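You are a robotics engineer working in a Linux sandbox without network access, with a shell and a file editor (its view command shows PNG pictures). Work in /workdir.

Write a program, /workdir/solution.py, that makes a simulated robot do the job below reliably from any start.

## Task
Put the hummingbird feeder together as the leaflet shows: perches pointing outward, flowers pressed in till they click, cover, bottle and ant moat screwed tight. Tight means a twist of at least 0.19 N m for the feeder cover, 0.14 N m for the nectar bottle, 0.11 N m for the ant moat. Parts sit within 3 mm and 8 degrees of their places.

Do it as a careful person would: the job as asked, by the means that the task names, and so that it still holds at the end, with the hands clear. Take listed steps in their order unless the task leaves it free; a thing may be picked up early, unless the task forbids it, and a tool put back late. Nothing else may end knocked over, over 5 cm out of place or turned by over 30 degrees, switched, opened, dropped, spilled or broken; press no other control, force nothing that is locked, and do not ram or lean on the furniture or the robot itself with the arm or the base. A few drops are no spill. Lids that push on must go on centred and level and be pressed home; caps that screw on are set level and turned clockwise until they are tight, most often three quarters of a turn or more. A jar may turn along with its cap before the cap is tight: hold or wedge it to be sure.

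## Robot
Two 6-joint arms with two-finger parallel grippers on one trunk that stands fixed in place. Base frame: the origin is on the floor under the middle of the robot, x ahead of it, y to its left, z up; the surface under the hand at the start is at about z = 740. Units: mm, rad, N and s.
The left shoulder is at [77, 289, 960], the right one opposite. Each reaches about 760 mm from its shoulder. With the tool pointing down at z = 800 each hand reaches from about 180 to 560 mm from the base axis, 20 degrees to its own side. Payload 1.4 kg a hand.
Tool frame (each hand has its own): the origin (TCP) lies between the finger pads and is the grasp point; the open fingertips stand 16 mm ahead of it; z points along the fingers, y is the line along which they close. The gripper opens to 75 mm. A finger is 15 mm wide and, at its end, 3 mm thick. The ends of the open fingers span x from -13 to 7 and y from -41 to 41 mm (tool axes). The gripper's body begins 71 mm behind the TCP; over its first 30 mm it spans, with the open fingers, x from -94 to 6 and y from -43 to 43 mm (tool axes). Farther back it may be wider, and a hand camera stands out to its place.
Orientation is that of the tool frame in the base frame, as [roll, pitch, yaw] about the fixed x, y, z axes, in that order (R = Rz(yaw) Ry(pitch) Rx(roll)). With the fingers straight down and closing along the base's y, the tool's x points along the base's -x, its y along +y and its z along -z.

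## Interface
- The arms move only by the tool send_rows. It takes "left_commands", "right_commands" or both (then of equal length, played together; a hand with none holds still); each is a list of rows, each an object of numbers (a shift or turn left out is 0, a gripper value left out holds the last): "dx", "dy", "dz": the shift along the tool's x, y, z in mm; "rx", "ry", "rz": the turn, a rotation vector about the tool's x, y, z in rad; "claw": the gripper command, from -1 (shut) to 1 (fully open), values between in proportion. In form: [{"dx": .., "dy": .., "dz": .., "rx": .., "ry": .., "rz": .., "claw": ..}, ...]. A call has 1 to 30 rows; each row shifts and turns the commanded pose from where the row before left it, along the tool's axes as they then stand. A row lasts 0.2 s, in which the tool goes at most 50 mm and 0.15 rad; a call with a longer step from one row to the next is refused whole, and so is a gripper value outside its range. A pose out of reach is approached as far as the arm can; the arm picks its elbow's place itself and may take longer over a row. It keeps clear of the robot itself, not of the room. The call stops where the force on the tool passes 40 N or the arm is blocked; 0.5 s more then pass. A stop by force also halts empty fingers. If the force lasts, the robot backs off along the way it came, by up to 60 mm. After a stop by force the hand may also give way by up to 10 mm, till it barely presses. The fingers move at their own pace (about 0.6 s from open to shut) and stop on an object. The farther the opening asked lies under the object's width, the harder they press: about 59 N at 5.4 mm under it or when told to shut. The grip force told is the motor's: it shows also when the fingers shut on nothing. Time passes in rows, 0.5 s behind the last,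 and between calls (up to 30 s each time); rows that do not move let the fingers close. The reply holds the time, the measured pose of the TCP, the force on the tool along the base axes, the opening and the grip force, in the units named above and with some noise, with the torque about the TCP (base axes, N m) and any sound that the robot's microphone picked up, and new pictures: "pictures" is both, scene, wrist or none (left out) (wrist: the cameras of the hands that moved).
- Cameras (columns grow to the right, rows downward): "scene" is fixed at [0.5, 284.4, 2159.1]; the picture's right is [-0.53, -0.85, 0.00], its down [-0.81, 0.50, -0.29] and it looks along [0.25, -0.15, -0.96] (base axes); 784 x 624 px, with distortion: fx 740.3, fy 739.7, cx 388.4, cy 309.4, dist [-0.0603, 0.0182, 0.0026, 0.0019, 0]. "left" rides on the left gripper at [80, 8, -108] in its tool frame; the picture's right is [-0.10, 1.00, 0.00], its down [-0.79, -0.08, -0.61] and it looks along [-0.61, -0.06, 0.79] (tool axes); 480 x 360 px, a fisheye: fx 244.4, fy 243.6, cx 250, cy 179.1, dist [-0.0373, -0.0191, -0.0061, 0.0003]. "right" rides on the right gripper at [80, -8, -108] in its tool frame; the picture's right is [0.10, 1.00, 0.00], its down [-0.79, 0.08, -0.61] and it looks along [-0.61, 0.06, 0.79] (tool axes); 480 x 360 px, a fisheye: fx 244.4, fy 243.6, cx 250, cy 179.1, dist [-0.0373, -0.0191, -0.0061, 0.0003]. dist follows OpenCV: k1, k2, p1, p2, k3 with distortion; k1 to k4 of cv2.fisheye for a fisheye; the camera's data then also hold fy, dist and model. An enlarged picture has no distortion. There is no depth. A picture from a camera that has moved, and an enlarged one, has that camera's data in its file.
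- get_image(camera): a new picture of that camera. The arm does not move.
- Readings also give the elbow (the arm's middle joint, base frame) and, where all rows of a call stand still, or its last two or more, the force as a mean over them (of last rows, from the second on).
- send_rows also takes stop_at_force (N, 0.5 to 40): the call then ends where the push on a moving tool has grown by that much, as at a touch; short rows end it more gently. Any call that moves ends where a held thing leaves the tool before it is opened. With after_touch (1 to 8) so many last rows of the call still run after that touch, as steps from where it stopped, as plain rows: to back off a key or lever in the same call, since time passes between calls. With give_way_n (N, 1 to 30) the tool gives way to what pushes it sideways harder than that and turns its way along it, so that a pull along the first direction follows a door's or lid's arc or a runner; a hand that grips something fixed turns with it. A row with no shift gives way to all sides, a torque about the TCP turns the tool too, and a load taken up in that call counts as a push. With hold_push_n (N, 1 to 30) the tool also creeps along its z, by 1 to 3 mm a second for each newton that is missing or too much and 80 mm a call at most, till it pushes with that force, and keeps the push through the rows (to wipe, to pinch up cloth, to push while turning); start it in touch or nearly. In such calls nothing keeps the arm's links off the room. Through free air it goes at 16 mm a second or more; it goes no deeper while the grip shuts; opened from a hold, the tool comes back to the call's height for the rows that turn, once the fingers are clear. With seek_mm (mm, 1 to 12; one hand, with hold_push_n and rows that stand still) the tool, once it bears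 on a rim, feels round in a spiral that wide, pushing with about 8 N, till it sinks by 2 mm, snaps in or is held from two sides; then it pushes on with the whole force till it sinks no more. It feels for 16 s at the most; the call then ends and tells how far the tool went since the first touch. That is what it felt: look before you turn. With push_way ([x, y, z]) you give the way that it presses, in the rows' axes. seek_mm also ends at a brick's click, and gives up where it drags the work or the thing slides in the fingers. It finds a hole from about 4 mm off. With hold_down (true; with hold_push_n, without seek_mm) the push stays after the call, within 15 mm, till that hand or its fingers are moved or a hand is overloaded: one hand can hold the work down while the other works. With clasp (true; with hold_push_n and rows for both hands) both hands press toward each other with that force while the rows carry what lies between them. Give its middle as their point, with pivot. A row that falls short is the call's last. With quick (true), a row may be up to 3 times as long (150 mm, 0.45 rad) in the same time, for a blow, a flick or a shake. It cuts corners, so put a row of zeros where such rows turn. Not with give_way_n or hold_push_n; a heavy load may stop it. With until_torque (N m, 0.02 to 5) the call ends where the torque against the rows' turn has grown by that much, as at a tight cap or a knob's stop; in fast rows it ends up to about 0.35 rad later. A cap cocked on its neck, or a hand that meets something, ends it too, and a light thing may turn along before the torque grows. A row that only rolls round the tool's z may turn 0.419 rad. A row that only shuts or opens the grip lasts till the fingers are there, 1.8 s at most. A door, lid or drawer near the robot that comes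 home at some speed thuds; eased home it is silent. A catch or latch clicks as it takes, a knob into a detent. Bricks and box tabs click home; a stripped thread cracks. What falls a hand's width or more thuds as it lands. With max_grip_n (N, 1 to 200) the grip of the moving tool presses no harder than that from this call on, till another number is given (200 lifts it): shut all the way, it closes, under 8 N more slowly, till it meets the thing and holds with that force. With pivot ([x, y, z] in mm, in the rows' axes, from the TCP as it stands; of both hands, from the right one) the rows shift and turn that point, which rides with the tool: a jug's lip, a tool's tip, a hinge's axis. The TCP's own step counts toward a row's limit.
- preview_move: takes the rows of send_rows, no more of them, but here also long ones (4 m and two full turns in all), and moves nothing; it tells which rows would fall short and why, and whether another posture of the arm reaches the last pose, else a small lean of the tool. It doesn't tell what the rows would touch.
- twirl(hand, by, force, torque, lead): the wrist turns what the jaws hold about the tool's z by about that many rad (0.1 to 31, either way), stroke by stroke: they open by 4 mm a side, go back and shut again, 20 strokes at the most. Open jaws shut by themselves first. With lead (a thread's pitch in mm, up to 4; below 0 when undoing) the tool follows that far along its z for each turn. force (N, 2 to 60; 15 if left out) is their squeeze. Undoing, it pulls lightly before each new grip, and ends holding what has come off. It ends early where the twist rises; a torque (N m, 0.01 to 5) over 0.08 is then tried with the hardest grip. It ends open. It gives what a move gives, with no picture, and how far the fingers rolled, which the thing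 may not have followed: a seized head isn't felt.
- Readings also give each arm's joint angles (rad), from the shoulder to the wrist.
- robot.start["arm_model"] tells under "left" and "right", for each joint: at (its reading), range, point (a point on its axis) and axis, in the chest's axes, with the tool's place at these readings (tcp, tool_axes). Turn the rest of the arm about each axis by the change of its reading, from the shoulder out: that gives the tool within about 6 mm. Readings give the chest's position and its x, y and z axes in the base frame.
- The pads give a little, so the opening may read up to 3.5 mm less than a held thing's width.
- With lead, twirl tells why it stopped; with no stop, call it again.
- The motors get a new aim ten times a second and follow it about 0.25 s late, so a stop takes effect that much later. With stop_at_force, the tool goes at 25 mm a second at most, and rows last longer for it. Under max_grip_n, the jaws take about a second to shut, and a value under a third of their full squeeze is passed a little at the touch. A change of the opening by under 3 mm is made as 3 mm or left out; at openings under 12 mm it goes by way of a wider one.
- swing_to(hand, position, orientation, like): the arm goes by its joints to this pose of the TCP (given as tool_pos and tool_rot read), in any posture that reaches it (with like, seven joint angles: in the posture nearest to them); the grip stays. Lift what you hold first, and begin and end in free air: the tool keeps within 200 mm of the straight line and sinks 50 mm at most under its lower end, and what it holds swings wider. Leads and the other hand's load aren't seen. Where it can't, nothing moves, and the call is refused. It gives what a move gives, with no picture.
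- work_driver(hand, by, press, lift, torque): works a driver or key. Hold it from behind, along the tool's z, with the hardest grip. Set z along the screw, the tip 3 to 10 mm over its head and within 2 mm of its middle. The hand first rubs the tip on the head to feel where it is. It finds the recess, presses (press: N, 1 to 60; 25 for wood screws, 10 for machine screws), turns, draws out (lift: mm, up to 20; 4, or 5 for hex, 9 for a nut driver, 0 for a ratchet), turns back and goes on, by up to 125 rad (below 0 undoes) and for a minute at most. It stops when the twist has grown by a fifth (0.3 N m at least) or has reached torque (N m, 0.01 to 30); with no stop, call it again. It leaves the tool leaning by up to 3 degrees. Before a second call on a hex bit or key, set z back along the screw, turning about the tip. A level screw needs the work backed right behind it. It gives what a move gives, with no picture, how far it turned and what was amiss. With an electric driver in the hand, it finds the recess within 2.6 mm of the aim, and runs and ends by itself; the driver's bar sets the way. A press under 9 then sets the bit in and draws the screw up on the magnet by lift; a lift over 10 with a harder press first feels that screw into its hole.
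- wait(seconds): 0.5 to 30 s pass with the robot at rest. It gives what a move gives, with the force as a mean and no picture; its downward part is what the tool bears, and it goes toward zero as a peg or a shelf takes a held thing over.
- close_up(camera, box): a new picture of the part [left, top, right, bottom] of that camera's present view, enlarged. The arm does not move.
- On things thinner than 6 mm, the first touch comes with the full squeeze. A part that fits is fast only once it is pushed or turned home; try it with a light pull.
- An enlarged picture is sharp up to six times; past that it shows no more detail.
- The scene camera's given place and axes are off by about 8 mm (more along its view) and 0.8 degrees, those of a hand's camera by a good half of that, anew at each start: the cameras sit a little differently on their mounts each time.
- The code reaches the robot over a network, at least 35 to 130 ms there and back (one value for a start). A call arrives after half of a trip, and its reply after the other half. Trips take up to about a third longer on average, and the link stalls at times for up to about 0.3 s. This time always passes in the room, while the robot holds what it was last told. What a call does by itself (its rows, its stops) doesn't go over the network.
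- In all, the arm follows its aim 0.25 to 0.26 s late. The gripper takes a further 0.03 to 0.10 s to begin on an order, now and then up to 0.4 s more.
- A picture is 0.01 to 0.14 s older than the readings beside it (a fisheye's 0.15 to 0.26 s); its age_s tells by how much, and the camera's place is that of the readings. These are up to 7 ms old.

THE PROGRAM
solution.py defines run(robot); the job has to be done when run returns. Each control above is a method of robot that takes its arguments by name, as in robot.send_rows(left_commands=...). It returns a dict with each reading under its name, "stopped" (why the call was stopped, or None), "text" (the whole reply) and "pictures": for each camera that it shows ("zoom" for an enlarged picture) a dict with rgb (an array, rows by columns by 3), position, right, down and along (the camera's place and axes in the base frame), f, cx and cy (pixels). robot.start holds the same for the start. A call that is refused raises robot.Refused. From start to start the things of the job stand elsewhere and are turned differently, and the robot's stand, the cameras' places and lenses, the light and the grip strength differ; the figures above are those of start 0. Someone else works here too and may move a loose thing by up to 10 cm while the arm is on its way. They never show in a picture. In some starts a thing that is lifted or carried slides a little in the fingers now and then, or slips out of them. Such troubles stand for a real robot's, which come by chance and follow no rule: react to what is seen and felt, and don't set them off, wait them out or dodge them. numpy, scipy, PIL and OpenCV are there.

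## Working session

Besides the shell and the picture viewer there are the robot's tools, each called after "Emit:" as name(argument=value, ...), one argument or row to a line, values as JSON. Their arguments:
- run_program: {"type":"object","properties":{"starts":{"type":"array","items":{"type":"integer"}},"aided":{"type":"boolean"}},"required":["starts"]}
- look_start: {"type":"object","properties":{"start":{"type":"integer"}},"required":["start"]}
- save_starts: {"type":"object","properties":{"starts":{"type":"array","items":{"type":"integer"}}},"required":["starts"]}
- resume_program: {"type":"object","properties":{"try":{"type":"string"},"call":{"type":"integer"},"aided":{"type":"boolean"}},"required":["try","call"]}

Start 0 reads:
time_s: 0.0
left_tool_pos: [317.9, 103.3, 981.8]
left_tool_rot: [-3.133, 0.005, 3.135]
left_wrist_force: [-0.3, 0.1, -0.2]
left_moment: [0.0, 0.04, -0.01]
left_gripper_width: 74.9
left_finger_force: 0.1
left_joint angles: [0.576, 0.335, 0.0, 1.426, 1.374, 1.566, 0.567]
left_elbow: [148.9, 241.9, 1209.0]
right_tool_pos: [309.1, -127.3, 981.5]
right_tool_rot: [3.133, 0.002, -3.133]
right_wrist_force: [-1.4, 0.4, -0.8]
right_moment: [0.0, 0.04, 0.02]
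right_gripper_width: 74.9
right_finger_force: 0.0
right_joint angles: [0.531, 0.255, 0.0, 1.532, 1.349, 1.564, 0.522]
right_elbow: [135.1, -255.9, 1216.1]
chest position: [0.0, 0.2, 960.0]
chest axes: [[1.0, 0.0, 0.0], [0.0, 1.0, 0.0], [0.0, 0.0, 1.0]]
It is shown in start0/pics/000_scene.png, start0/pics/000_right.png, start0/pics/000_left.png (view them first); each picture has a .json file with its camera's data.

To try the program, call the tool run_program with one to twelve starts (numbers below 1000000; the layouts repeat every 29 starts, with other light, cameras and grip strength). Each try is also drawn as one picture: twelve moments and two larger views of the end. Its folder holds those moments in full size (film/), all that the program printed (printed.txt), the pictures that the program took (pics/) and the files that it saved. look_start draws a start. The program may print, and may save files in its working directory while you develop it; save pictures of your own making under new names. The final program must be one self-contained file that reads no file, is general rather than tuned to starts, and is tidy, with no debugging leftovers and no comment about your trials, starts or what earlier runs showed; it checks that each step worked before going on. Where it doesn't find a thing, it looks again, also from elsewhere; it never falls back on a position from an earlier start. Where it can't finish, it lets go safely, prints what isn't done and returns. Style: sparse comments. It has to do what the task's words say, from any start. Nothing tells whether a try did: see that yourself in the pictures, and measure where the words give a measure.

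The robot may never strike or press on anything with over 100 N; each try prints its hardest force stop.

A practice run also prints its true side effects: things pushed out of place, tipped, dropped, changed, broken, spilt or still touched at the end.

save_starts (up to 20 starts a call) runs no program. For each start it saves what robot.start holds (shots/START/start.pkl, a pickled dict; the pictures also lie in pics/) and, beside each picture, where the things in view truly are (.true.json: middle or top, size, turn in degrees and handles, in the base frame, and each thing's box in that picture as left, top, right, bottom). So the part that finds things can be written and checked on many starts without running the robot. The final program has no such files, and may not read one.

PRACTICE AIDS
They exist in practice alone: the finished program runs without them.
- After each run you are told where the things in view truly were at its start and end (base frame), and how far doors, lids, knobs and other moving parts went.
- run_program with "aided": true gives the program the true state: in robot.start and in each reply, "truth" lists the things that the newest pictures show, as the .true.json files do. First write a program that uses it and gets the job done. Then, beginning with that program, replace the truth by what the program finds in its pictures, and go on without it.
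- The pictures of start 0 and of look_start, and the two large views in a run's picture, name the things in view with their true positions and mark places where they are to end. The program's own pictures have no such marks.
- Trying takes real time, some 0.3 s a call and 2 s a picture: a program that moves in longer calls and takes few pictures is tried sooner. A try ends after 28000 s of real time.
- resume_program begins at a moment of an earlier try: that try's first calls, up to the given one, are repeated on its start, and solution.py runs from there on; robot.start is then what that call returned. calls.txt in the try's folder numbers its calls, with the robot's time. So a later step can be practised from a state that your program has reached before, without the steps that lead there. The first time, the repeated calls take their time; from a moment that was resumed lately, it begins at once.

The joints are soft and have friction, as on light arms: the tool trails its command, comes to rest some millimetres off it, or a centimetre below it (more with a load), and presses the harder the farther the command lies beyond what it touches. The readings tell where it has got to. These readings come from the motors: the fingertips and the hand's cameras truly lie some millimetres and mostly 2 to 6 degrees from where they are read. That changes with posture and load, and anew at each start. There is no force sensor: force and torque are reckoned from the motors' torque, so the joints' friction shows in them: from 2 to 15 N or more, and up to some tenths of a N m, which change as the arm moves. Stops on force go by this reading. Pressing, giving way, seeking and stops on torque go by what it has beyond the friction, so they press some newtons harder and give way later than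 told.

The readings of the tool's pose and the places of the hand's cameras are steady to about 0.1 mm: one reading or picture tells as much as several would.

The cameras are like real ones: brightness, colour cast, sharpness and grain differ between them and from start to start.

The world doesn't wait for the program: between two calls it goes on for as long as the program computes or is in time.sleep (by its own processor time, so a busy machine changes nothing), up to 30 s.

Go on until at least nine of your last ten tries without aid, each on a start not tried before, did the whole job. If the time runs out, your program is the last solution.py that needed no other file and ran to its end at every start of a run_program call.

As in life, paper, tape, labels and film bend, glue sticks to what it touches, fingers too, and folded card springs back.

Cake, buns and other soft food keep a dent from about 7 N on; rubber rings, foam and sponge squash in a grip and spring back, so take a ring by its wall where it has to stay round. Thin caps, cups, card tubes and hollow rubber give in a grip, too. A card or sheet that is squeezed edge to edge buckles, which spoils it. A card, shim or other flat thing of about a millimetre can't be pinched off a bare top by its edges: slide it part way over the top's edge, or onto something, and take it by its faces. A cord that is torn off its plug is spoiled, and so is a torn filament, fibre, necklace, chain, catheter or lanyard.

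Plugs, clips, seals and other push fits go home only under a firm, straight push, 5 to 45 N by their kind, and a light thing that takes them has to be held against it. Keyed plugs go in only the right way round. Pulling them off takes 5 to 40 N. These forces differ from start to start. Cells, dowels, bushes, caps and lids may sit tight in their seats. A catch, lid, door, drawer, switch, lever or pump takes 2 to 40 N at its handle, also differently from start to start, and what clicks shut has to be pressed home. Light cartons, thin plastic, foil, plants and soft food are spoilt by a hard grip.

```bash
cd /workdir; ls -laR . | head -50; for f in start0/pics/*.json; do echo $f; cat $f; echo; done; nproc; free -g; python3 -V; pip list 2>/dev/null | head -50
```

```text
.:
total 16
drwxr-xr-x  4 agent agent 4096 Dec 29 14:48 .
drwxr-xr-x 22 root  root  4096 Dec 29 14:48 ..
drwxr-xr-x  2 agent agent 4096 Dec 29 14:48 pics
drwxr-xr-x  3 agent agent 4096 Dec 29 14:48 start0

./pics:
total 8
drwxr-xr-x 2 agent agent 4096 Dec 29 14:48 .
drwxr-xr-x 4 agent agent 4096 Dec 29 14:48 ..

./start0:
total 12
drwxr-xr-x 3 agent agent 4096 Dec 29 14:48 .
drwxr-xr-x 4 agent agent 4096 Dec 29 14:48 ..
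drwxr-xr-x 2 agent agent 4096 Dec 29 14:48 pics

./start0/pics:
total 1336
drwxr-xr-x 2 agent agent   4096 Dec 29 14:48 .
drwxr-xr-x 3 agent agent   4096 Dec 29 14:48 ..
-rw-r--r-- 1 agent agent    276 Jan  1  1970 000_left.json
-rw-r--r-- 1 agent agent 286095 Jan  1  1970 000_left.png
-rw-r--r-- 1 agent agent    275 Jan  1  1970 000_right.json
-rw-r--r-- 1 agent agent 272201 Jan  1  1970 000_right.png
-rw-r--r-- 1 agent agent    272 Jan  1  1970 000_scene.json
-rw-r--r-- 1 agent agent 782891 Jan  1  1970 000_scene.png
start0/pics/000_left.json
{"position": [238.8, 112.2, 1089.4], "right": [0.1031, 0.9946, -0.0087], "down": [0.7826, -0.0757, 0.6179], "along": [0.6139, -0.0705, -0.7862], "f": 244.4, "cx": 250.0, "cy": 179.1, "fy": 243.6, "dist": [-0.0373, -0.0191, -0.0061, 0.0003], "model": "fisheye", "age_s": 0.232}
start0/pics/000_right.json
{"position": [229.4, -136.5, 1090.4], "right": [-0.1083, 0.9941, 0.0079], "down": [0.7836, 0.0804, 0.6161], "along": [0.6118, 0.0729, -0.7877], "f": 244.4, "cx": 250.0, "cy": 179.1, "fy": 243.6, "dist": [-0.0373, -0.0191, -0.0061, 0.0003], "model": "fisheye", "age_s": 0.251}
start0/pics/000_scene.json
{"position": [0.5, 284.4, 2159.1], "right": [-0.526, -0.8505, 0.0], "down": [-0.8144, 0.5037, -0.2883], "along": [0.2452, -0.1517, -0.9575], "f": 740.3, "cx": 388.4, "cy": 309.4, "fy": 739.7, "dist": [-0.0603, 0.0182, 0.0026, 0.0019, 0], "model": "radial", "age_s": 0.025}
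2
               total        used        free      shared  buff/cache   available
Mem:               3           0           3           0           0           3
Swap:              0           0           0
Python 3.13.15
```

View /workdir/start0/pics/000_scene.png

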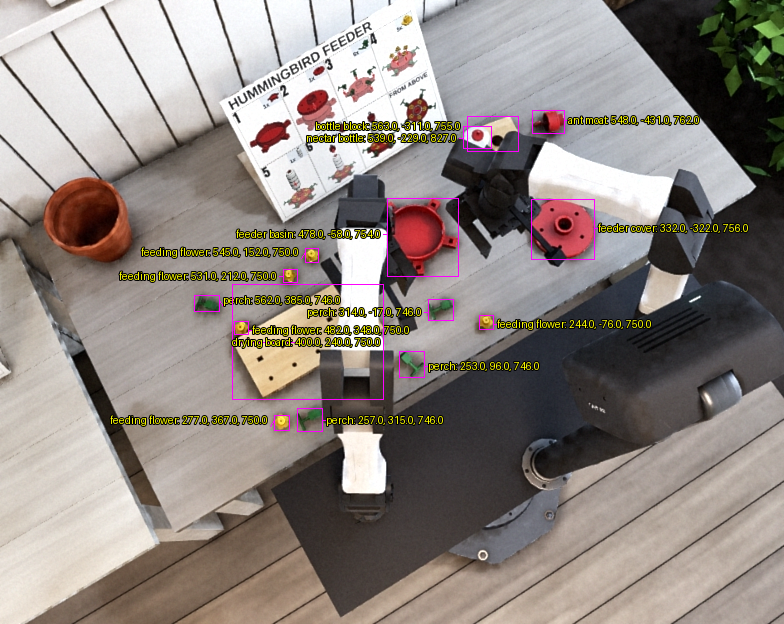

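View /workdir/start0/pics/000_right.png

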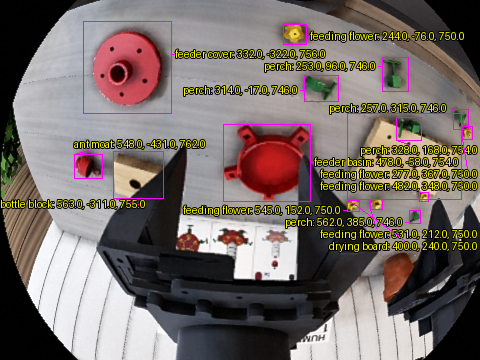

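View /workdir/start0/pics/000_left.png

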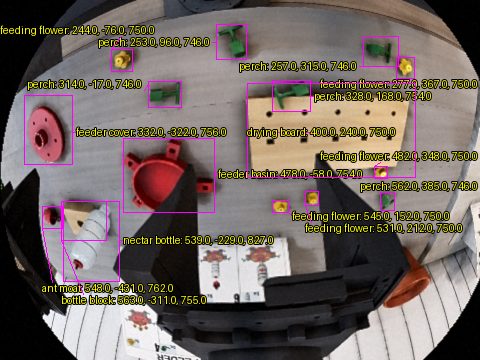

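Emit:
save_starts(
  starts=[0,1,2,3,4,5,6,7,8,9,10,11,12,13,14,15,16,17,18,19],
)

```text
shots/0: start.pkl, pics/000_scene.true.json, pics/000_right.true.json, pics/000_left.true.json
shots/1: start.pkl, pics/000_scene.true.json, pics/000_right.true.json, pics/000_left.true.json
shots/2: start.pkl, pics/000_scene.true.json, pics/000_right.true.json, pics/000_left.true.json
shots/3: start.pkl, pics/000_scene.true.json, pics/000_right.true.json, pics/000_left.true.json
shots/4: start.pkl, pics/000_scene.true.json, pics/000_right.true.json, pics/000_left.true.json
shots/5: start.pkl, pics/000_scene.true.json, pics/000_right.true.json, pics/000_left.true.json
shots/6: start.pkl, pics/000_scene.true.json, pics/000_right.true.json, pics/000_left.true.json
shots/7: start.pkl, pics/000_scene.true.json, pics/000_right.true.json, pics/000_left.true.json
shots/8: start.pkl, pics/000_scene.true.json, pics/000_right.true.json, pics/000_left.true.json
shots/9: start.pkl, pics/000_scene.true.json, pics/000_right.true.json, pics/000_left.true.json
shots/10: start.pkl, pics/000_scene.true.json, pics/000_right.true.json, pics/000_left.true.json
shots/11: start.pkl, pics/000_scene.true.json, pics/000_right.true.json, pics/000_left.true.json
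shots/12: start.pkl, pics/000_scene.true.json, pics/000_right.true.json, pics/000_left.true.json
shots/13: start.pkl, pics/000_scene.true.json, pics/000_right.true.json, pics/000_left.true.json
shots/14: start.pkl, pics/000_scene.true.json, pics/000_right.true.json, pics/000_left.true.json
shots/15: start.pkl, pics/000_scene.true.json, pics/000_right.true.json, pics/000_left.true.json
shots/16: start.pkl, pics/000_scene.true.json, pics/000_right.true.json, pics/000_left.true.json
shots/17: start.pkl, pics/000_scene.true.json, pics/000_right.true.json, pics/000_left.true.json
shots/18: start.pkl, pics/000_scene.true.json, pics/000_right.true.json, pics/000_left.true.json
shots/19: start.pkl, pics/000_scene.true.json, pics/000_right.true.json, pics/000_left.true.json
```

Emit:
look_start(
  start=1,
)

```text
time_s: 0.0
left_tool_pos: [272.0, 440.8, 987.5]
left_tool_rot: [3.136, -0.007, -3.131]
left_wrist_force: [0.6, 0.9, 0.2]
left_moment: [-0.01, -0.03, 0.02]
left_gripper_width: 74.9
left_finger_force: 0.2
left_joint angles: [-0.499, 0.082, 0.0, 1.712, 1.353, 1.578, -0.49]
left_elbow: [96.1, 320.0, 1223.0]
right_tool_pos: [329.2, -218.4, 959.2]
right_tool_rot: [3.133, 0.004, -3.131]
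right_wrist_force: [-0.6, 0.5, 0.9]
right_moment: [0.02, 0.03, 0.01]
right_gripper_width: 74.9
right_finger_force: 0.1
right_joint angles: [0.251, 0.194, 0.0, 1.693, 1.248, 1.564, 0.243]
right_elbow: [129.1, -282.1, 1218.9]
chest position: [-0.1, 0.1, 960.0]
chest axes: [[1.0, 0.0, 0.0], [0.0, 1.0, 0.0], [0.0, 0.0, 1.0]]
pictures: runs/002_start1/pics/000_scene.png, runs/002_start1/pics/000_right.png, runs/002_start1/pics/000_left.png
```

```bash
cd /workdir; ls -R shots/0; cat shots/0/pics/000_scene.true.json; echo; python3 -c "
import pickle,numpy as np
s=pickle.load(open('shots/0/start.pkl','rb'))
for k,v in s.items():
    if k=='pictures':
        for c,p in v.items(): print(c,{a:(b if a!='rgb' else b.shape) for a,b in p.items()})
    else: print(k,':',v)
"; python3 -c "import cv2,scipy,numpy,PIL;print(cv2.__version__,scipy.__version__,numpy.__version__,PIL.__version__)"; python3 -c "import matplotlib"; which gcc g++ cc
```

```text
shots/0:
pics
start.pkl

shots/0/pics:
000_left.json
000_left.png
000_left.true.json
000_right.json
000_right.png
000_right.true.json
000_scene.json
000_scene.png
000_scene.true.json
{"time_s": 0.0, "things": [{"name": "feeder basin", "centre": [478.0, -58.0, 754.0], "size": [174.0, 165.0, 28.0], "yaw": 28.0, "tilt": 0, "foot_top_z": [740.0, 768.0], "box": [387, 198, 458, 276]}, {"name": "perch", "centre": [257.0, 315.0, 746.0], "size": [46.0, 36.0, 26.0], "yaw": 84.0, "tilt": 27, "foot_top_z": [724.0, 768.0], "box": [297, 408, 322, 431]}, {"name": "perch", "centre": [253.0, 96.0, 746.0], "size": [46.0, 36.0, 26.0], "yaw": -163.0, "tilt": 27, "foot_top_z": [724.0, 768.0], "box": [399, 351, 424, 377]}, {"name": "perch", "centre": [328.0, 168.0, 754.0], "size": [46.0, 36.0, 26.0], "yaw": -70.0, "tilt": 4, "foot_top_z": [740.0, 769.0]}, {"name":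 "perch", "centre": [314.0, -17.0, 746.0], "size": [46.0, 36.0, 26.0], "yaw": 77.0, "tilt": 27, "foot_top_z": [724.0, 768.0], "box": [428, 299, 453, 320]}, {"name": "perch", "centre": [562.0, 385.0, 746.0], "size": [46.0, 36.0, 26.0], "yaw": 41.0, "tilt": 27, "foot_top_z": [724.0, 768.0], "box": [194, 295, 219, 311]}, {"name": "feeder cover", "centre": [332.0, -322.0, 756.0], "size": [130.0, 130.0, 32.0], "yaw": 85.0, "tilt": 0, "foot_top_z": [740.0, 772.0], "box": [531, 199, 594, 259]}, {"name": "feeding flower", "centre": [482.0, 348.0, 750.0], "size": [27.0, 26.0, 21.0], "yaw": -105.0, "tilt": 0, "foot_top_z": [740.0, 761.0], "box": [234, 321, 248, 334]}, {"name": "feeding flower", "centre": [545.0, 152.0, 750.0], "size": [27.0, 26.0, 21.0], "yaw": 124.0, "tilt": 0, "foot_top_z": [740.0, 761.0], "box": [305, 248, 318, 262]}, {"name": "feeding flower", "centre": [277.0, 367.0, 750.0], "size": [27.0, 26.0, 21.0], "yaw": 63.0, "tilt": 0, "foot_top_z": [740.0, 761.0], "box": [274, 415, 289, 430]}, {"name": "feeding flower", "centre": [244.0, -76.0, 750.0], "size": [27.0, 26.0, 21.0], "yaw": 86.0, "tilt": 0, "foot_top_z": [740.0, 761.0], "box": [479, 315, 493, 329]}, {"name": "feeding flower", "centre": [531.0, 212.0, 750.0], "size": [27.0, 26.0, 21.0], "yaw": 172.0, "tilt": 0, "foot_top_z": [740.0, 761.0], "box": [283, 269, 297, 282]}, {"name": "nectar bottle", "centre": [539.0, -229.0, 827.0], "size": [56.0, 56.0, 174.0], "yaw": -28.0, "tilt": 0, "foot_top_z": [740.0, 914.0], "box": [463, 126, 491, 148]}, {"name": "ant moat", "centre": [548.0, -431.0, 762.0], "size": [45.0, 45.0, 67.0], "yaw": -108.0, "tilt": 90, "foot_top_z": [740.0, 785.0], "box": [532, 110, 564, 133]}, {"name": "drying board", "centre": [400.0, 240.0, 750.0], "size": [270.0, 130.0, 20.0], "yaw": -90.0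, "tilt": 0, "foot_top_z": [740.0, 760.0], "box": [232, 284, 383, 399]}, {"name": "bottle block", "centre": [563.0, -311.0, 755.0], "size": [100.0, 90.0, 30.0], "yaw": -98.0, "tilt": 0, "foot_top_z": [740.0, 770.0], "box": [467, 116, 518, 151]}]}
stopped : None
text : time_s: 0.0
left_tool_pos: [317.9, 103.3, 981.8]
left_tool_rot: [-3.133, 0.005, 3.135]
left_wrist_force: [-0.3, 0.1, -0.2]
left_moment: [0.0, 0.04, -0.01]
left_gripper_width: 74.9
left_finger_force: 0.1
left_joint angles: [0.576, 0.335, 0.0, 1.426, 1.374, 1.566, 0.567]
left_elbow: [148.9, 241.9, 1209.0]
right_tool_pos: [309.1, -127.3, 981.5]
right_tool_rot: [3.133, 0.002, -3.133]
right_wrist_force: [-1.4, 0.4, -0.8]
right_moment: [0.0, 0.04, 0.02]
right_gripper_width: 74.9
right_finger_force: 0.0
right_joint angles: [0.531, 0.255, 0.0, 1.532, 1.349, 1.564, 0.522]
right_elbow: [135.1, -255.9, 1216.1]
chest position: [0.0, 0.2, 960.0]
chest axes: [[1.0, 0.0, 0.0], [0.0, 1.0, 0.0], [0.0, 0.0, 1.0]]
time_s : 0.0
left_tool_pos : [317.9, 103.3, 981.8]
left_tool_rot : [-3.133, 0.005, 3.135]
left_wrist_force : [-0.3, 0.1, -0.2]
left_moment : [0.0, 0.04, -0.01]
left_gripper_width : 74.9
left_finger_force : 0.1
left_joint angles : [0.576, 0.335, 0.0, 1.426, 1.374, 1.566, 0.567]
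left_elbow : [148.9, 241.9, 1209.0]
right_tool_pos : [309.1, -127.3, 981.5]
right_tool_rot : [3.133, 0.002, -3.133]
right_wrist_force : [-1.4, 0.4, -0.8]
right_moment : [0.0, 0.04, 0.02]
right_gripper_width : 74.9
right_finger_force : 0.0
right_joint angles : [0.531, 0.255, 0.0, 1.532, 1.349, 1.564, 0.522]
right_elbow : [135.1, -255.9, 1216.1]
chest position : [0.0, 0.2, 960.0]
chest axes : [[1.0, 0.0, 0.0], [0.0, 1.0, 0.0], [0.0, 0.0, 1.0]]
scene {'position': array([5.0000e-01, 2.8440e+02, 2.1591e+03]), 'right': array([-0.526 , -0.8505,  0.    ]), 'down': array([-0.8144,  0.5037, -0.2883]), 'along': array([ 0.2452, -0.1517, -0.9575]), 'f': 740.3, 'cx': 388.4, 'cy': 309.4, 'fy': 739.7, 'dist': array([-0.0603,  0.0182,  0.0026,  0.0019,  0.    ]), 'model': 'radial', 'age_s': 0.025, 'rgb': (624, 784, 3)}
right {'position': array([ 229.4, -136.5, 1090.4]), 'right': array([-0.1083,  0.9941,  0.0079]), 'down': array([0.7836, 0.0804, 0.6161]), 'along': array([ 0.6118,  0.0729, -0.7877]), 'f': 244.4, 'cx': 250.0, 'cy': 179.1, 'fy': 243.6, 'dist': array([-0.0373, -0.0191, -0.0061,  0.0003]), 'model': 'fisheye', 'age_s': 0.251, 'rgb': (360, 480, 3)}
left {'position': array([ 238.8,  112.2, 1089.4]), 'right': array([ 0.1031,  0.9946, -0.0087]), 'down': array([ 0.7826, -0.0757,  0.6179]), 'along': array([ 0.6139, -0.0705, -0.7862]), 'f': 244.4, 'cx': 250.0, 'cy': 179.1, 'fy': 243.6, 'dist': array([-0.0373, -0.0191, -0.0061,  0.0003]), 'model': 'fisheye', 'age_s': 0.232, 'rgb': (360, 480, 3)}
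arm_model : {'left': {'at': [0.57526, 0.33441, 0.0, 1.42558, 1.37305, 1.56591, 0.56776], 'range': [[-2.58309, 3.01942], [-1.53589, 2.05949], [0.0, 0.0], [0.03491, 3.05433], [-1.53589, 1.53589], [0.03491, 3.10669], [-2.05949, 2.05949]], 'point': [[60.0, 300.0, -40.9], [76.8, 289.1, 0.0], [76.8, 289.1, 0.0], [149.4, 242.0, 249.4], [360.8, 104.9, 262.3], [394.5, 83.1, 188.6], [361.5, 104.3, 153.0]], 'axis': [[0.0, 0.0, -1.0], [0.5441, 0.839, 0.0], [0.0, 0.0, 0.0], [0.5441, 0.839, 0.0], [0.5441, 0.839, 0.0], [0.839, -0.5441, 0.0086], [-0.0046, 0.0088, 1.0]], 'slides': [False, False, False, False, False, False, False], 'tcp': [318.1, 103.4, 21.8], 'tool_axes': [[-1.0, 0.0076, -0.0046], [0.0076, 0.9999, -0.0088], [0.0046, -0.0088, -1.0]]}, 'right': {'at': [0.53041, 0.25429, 0.0, 1.5317, 1.34914, 1.56434, 0.52168], 'range': [[-2.58309, 3.01942], [-1.53589, 2.05949], [0.0, 0.0], [0.03491, 3.05433], [-1.53589, 1.53589], [0.03491, 3.10669], [-2.05949, 2.05949]], 'point': [[60.0, -300.0, -40.9], [77.2, -289.9, 0.0], [77.2, -289.9, 0.0], [134.5, -256.3, 255.5], [352.0, -128.7, 261.8], [386.5, -108.5, 188.1], [352.6, -128.2, 152.5]], 'axis': [[0.0, 0.0, 1.0], [-0.5059, 0.8626, 0.0], [0.0, 0.0, 0.0], [-0.5059, 0.8626, 0.0], [-0.5059, 0.8626, 0.0], [-0.8626, -0.5059, -0.0066], [0.0024, 0.0089, -1.0]], 'slides': [False, False, False, False, False, False, False], 'tcp': [308.9, -127.4, 21.4], 'tool_axes': [[-1.0, -0.0088, -0.0025], [-0.0088, 0.9999, 0.0089], [0.0024, 0.0089, -1.0]]}}
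4.12.0 1.16.1 2.3.5 12.3.0Traceback (most recent call last):
  File "<string>", line 1, in <module>
    import matplotlib
ModuleNotFoundError: No module named 'matplotlib'
which: no gcc in (/usr/local/sbin:/usr/local/bin:/usr/sbin:/usr/bin:/sbin:/bin)
which: no g++ in (/usr/local/sbin:/usr/local/bin:/usr/sbin:/usr/bin:/sbin:/bin)
which: no cc in (/usr/local/sbin:/usr/local/bin:/usr/sbin:/usr/bin:/sbin:/bin)
```

View /workdir/runs/002_start1/pics/000_scene.png

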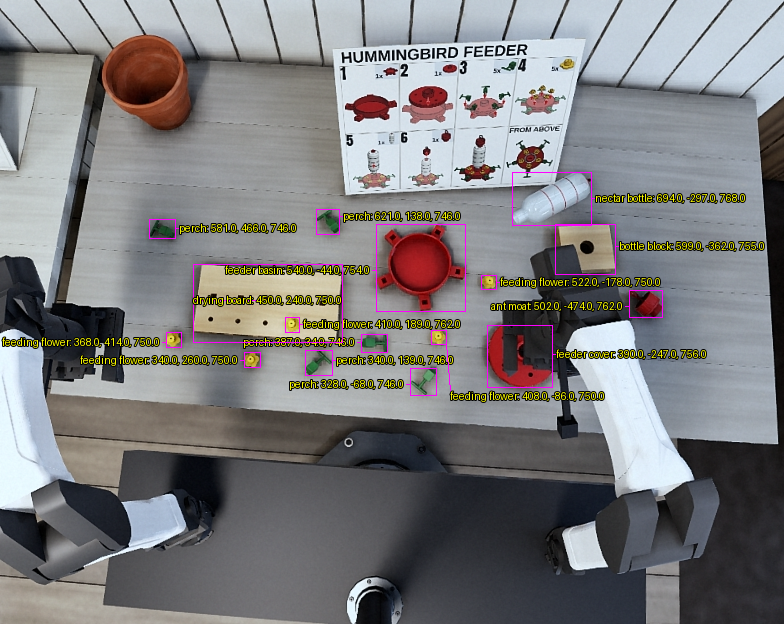

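Emit:
save_starts(
  starts=[20,21,22,23,24,25,26,27,28,29,30,58],
)

```text
shots/20: start.pkl, pics/000_scene.true.json, pics/000_right.true.json, pics/000_left.true.json
shots/21: start.pkl, pics/000_scene.true.json, pics/000_right.true.json, pics/000_left.true.json
shots/22: start.pkl, pics/000_scene.true.json, pics/000_right.true.json, pics/000_left.true.json
shots/23: start.pkl, pics/000_scene.true.json, pics/000_right.true.json, pics/000_left.true.json
shots/24: start.pkl, pics/000_scene.true.json, pics/000_right.true.json, pics/000_left.true.json
shots/25: start.pkl, pics/000_scene.true.json, pics/000_right.true.json, pics/000_left.true.json
shots/26: start.pkl, pics/000_scene.true.json, pics/000_right.true.json, pics/000_left.true.json
shots/27: start.pkl, pics/000_scene.true.json, pics/000_right.true.json, pics/000_left.true.json
shots/28: start.pkl, pics/000_scene.true.json, pics/000_right.true.json, pics/000_left.true.json
shots/29: start.pkl, pics/000_scene.true.json, pics/000_right.true.json, pics/000_left.true.json
shots/30: start.pkl, pics/000_scene.true.json, pics/000_right.true.json, pics/000_left.true.json
shots/58: start.pkl, pics/000_scene.true.json, pics/000_right.true.json, pics/000_left.true.json
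```

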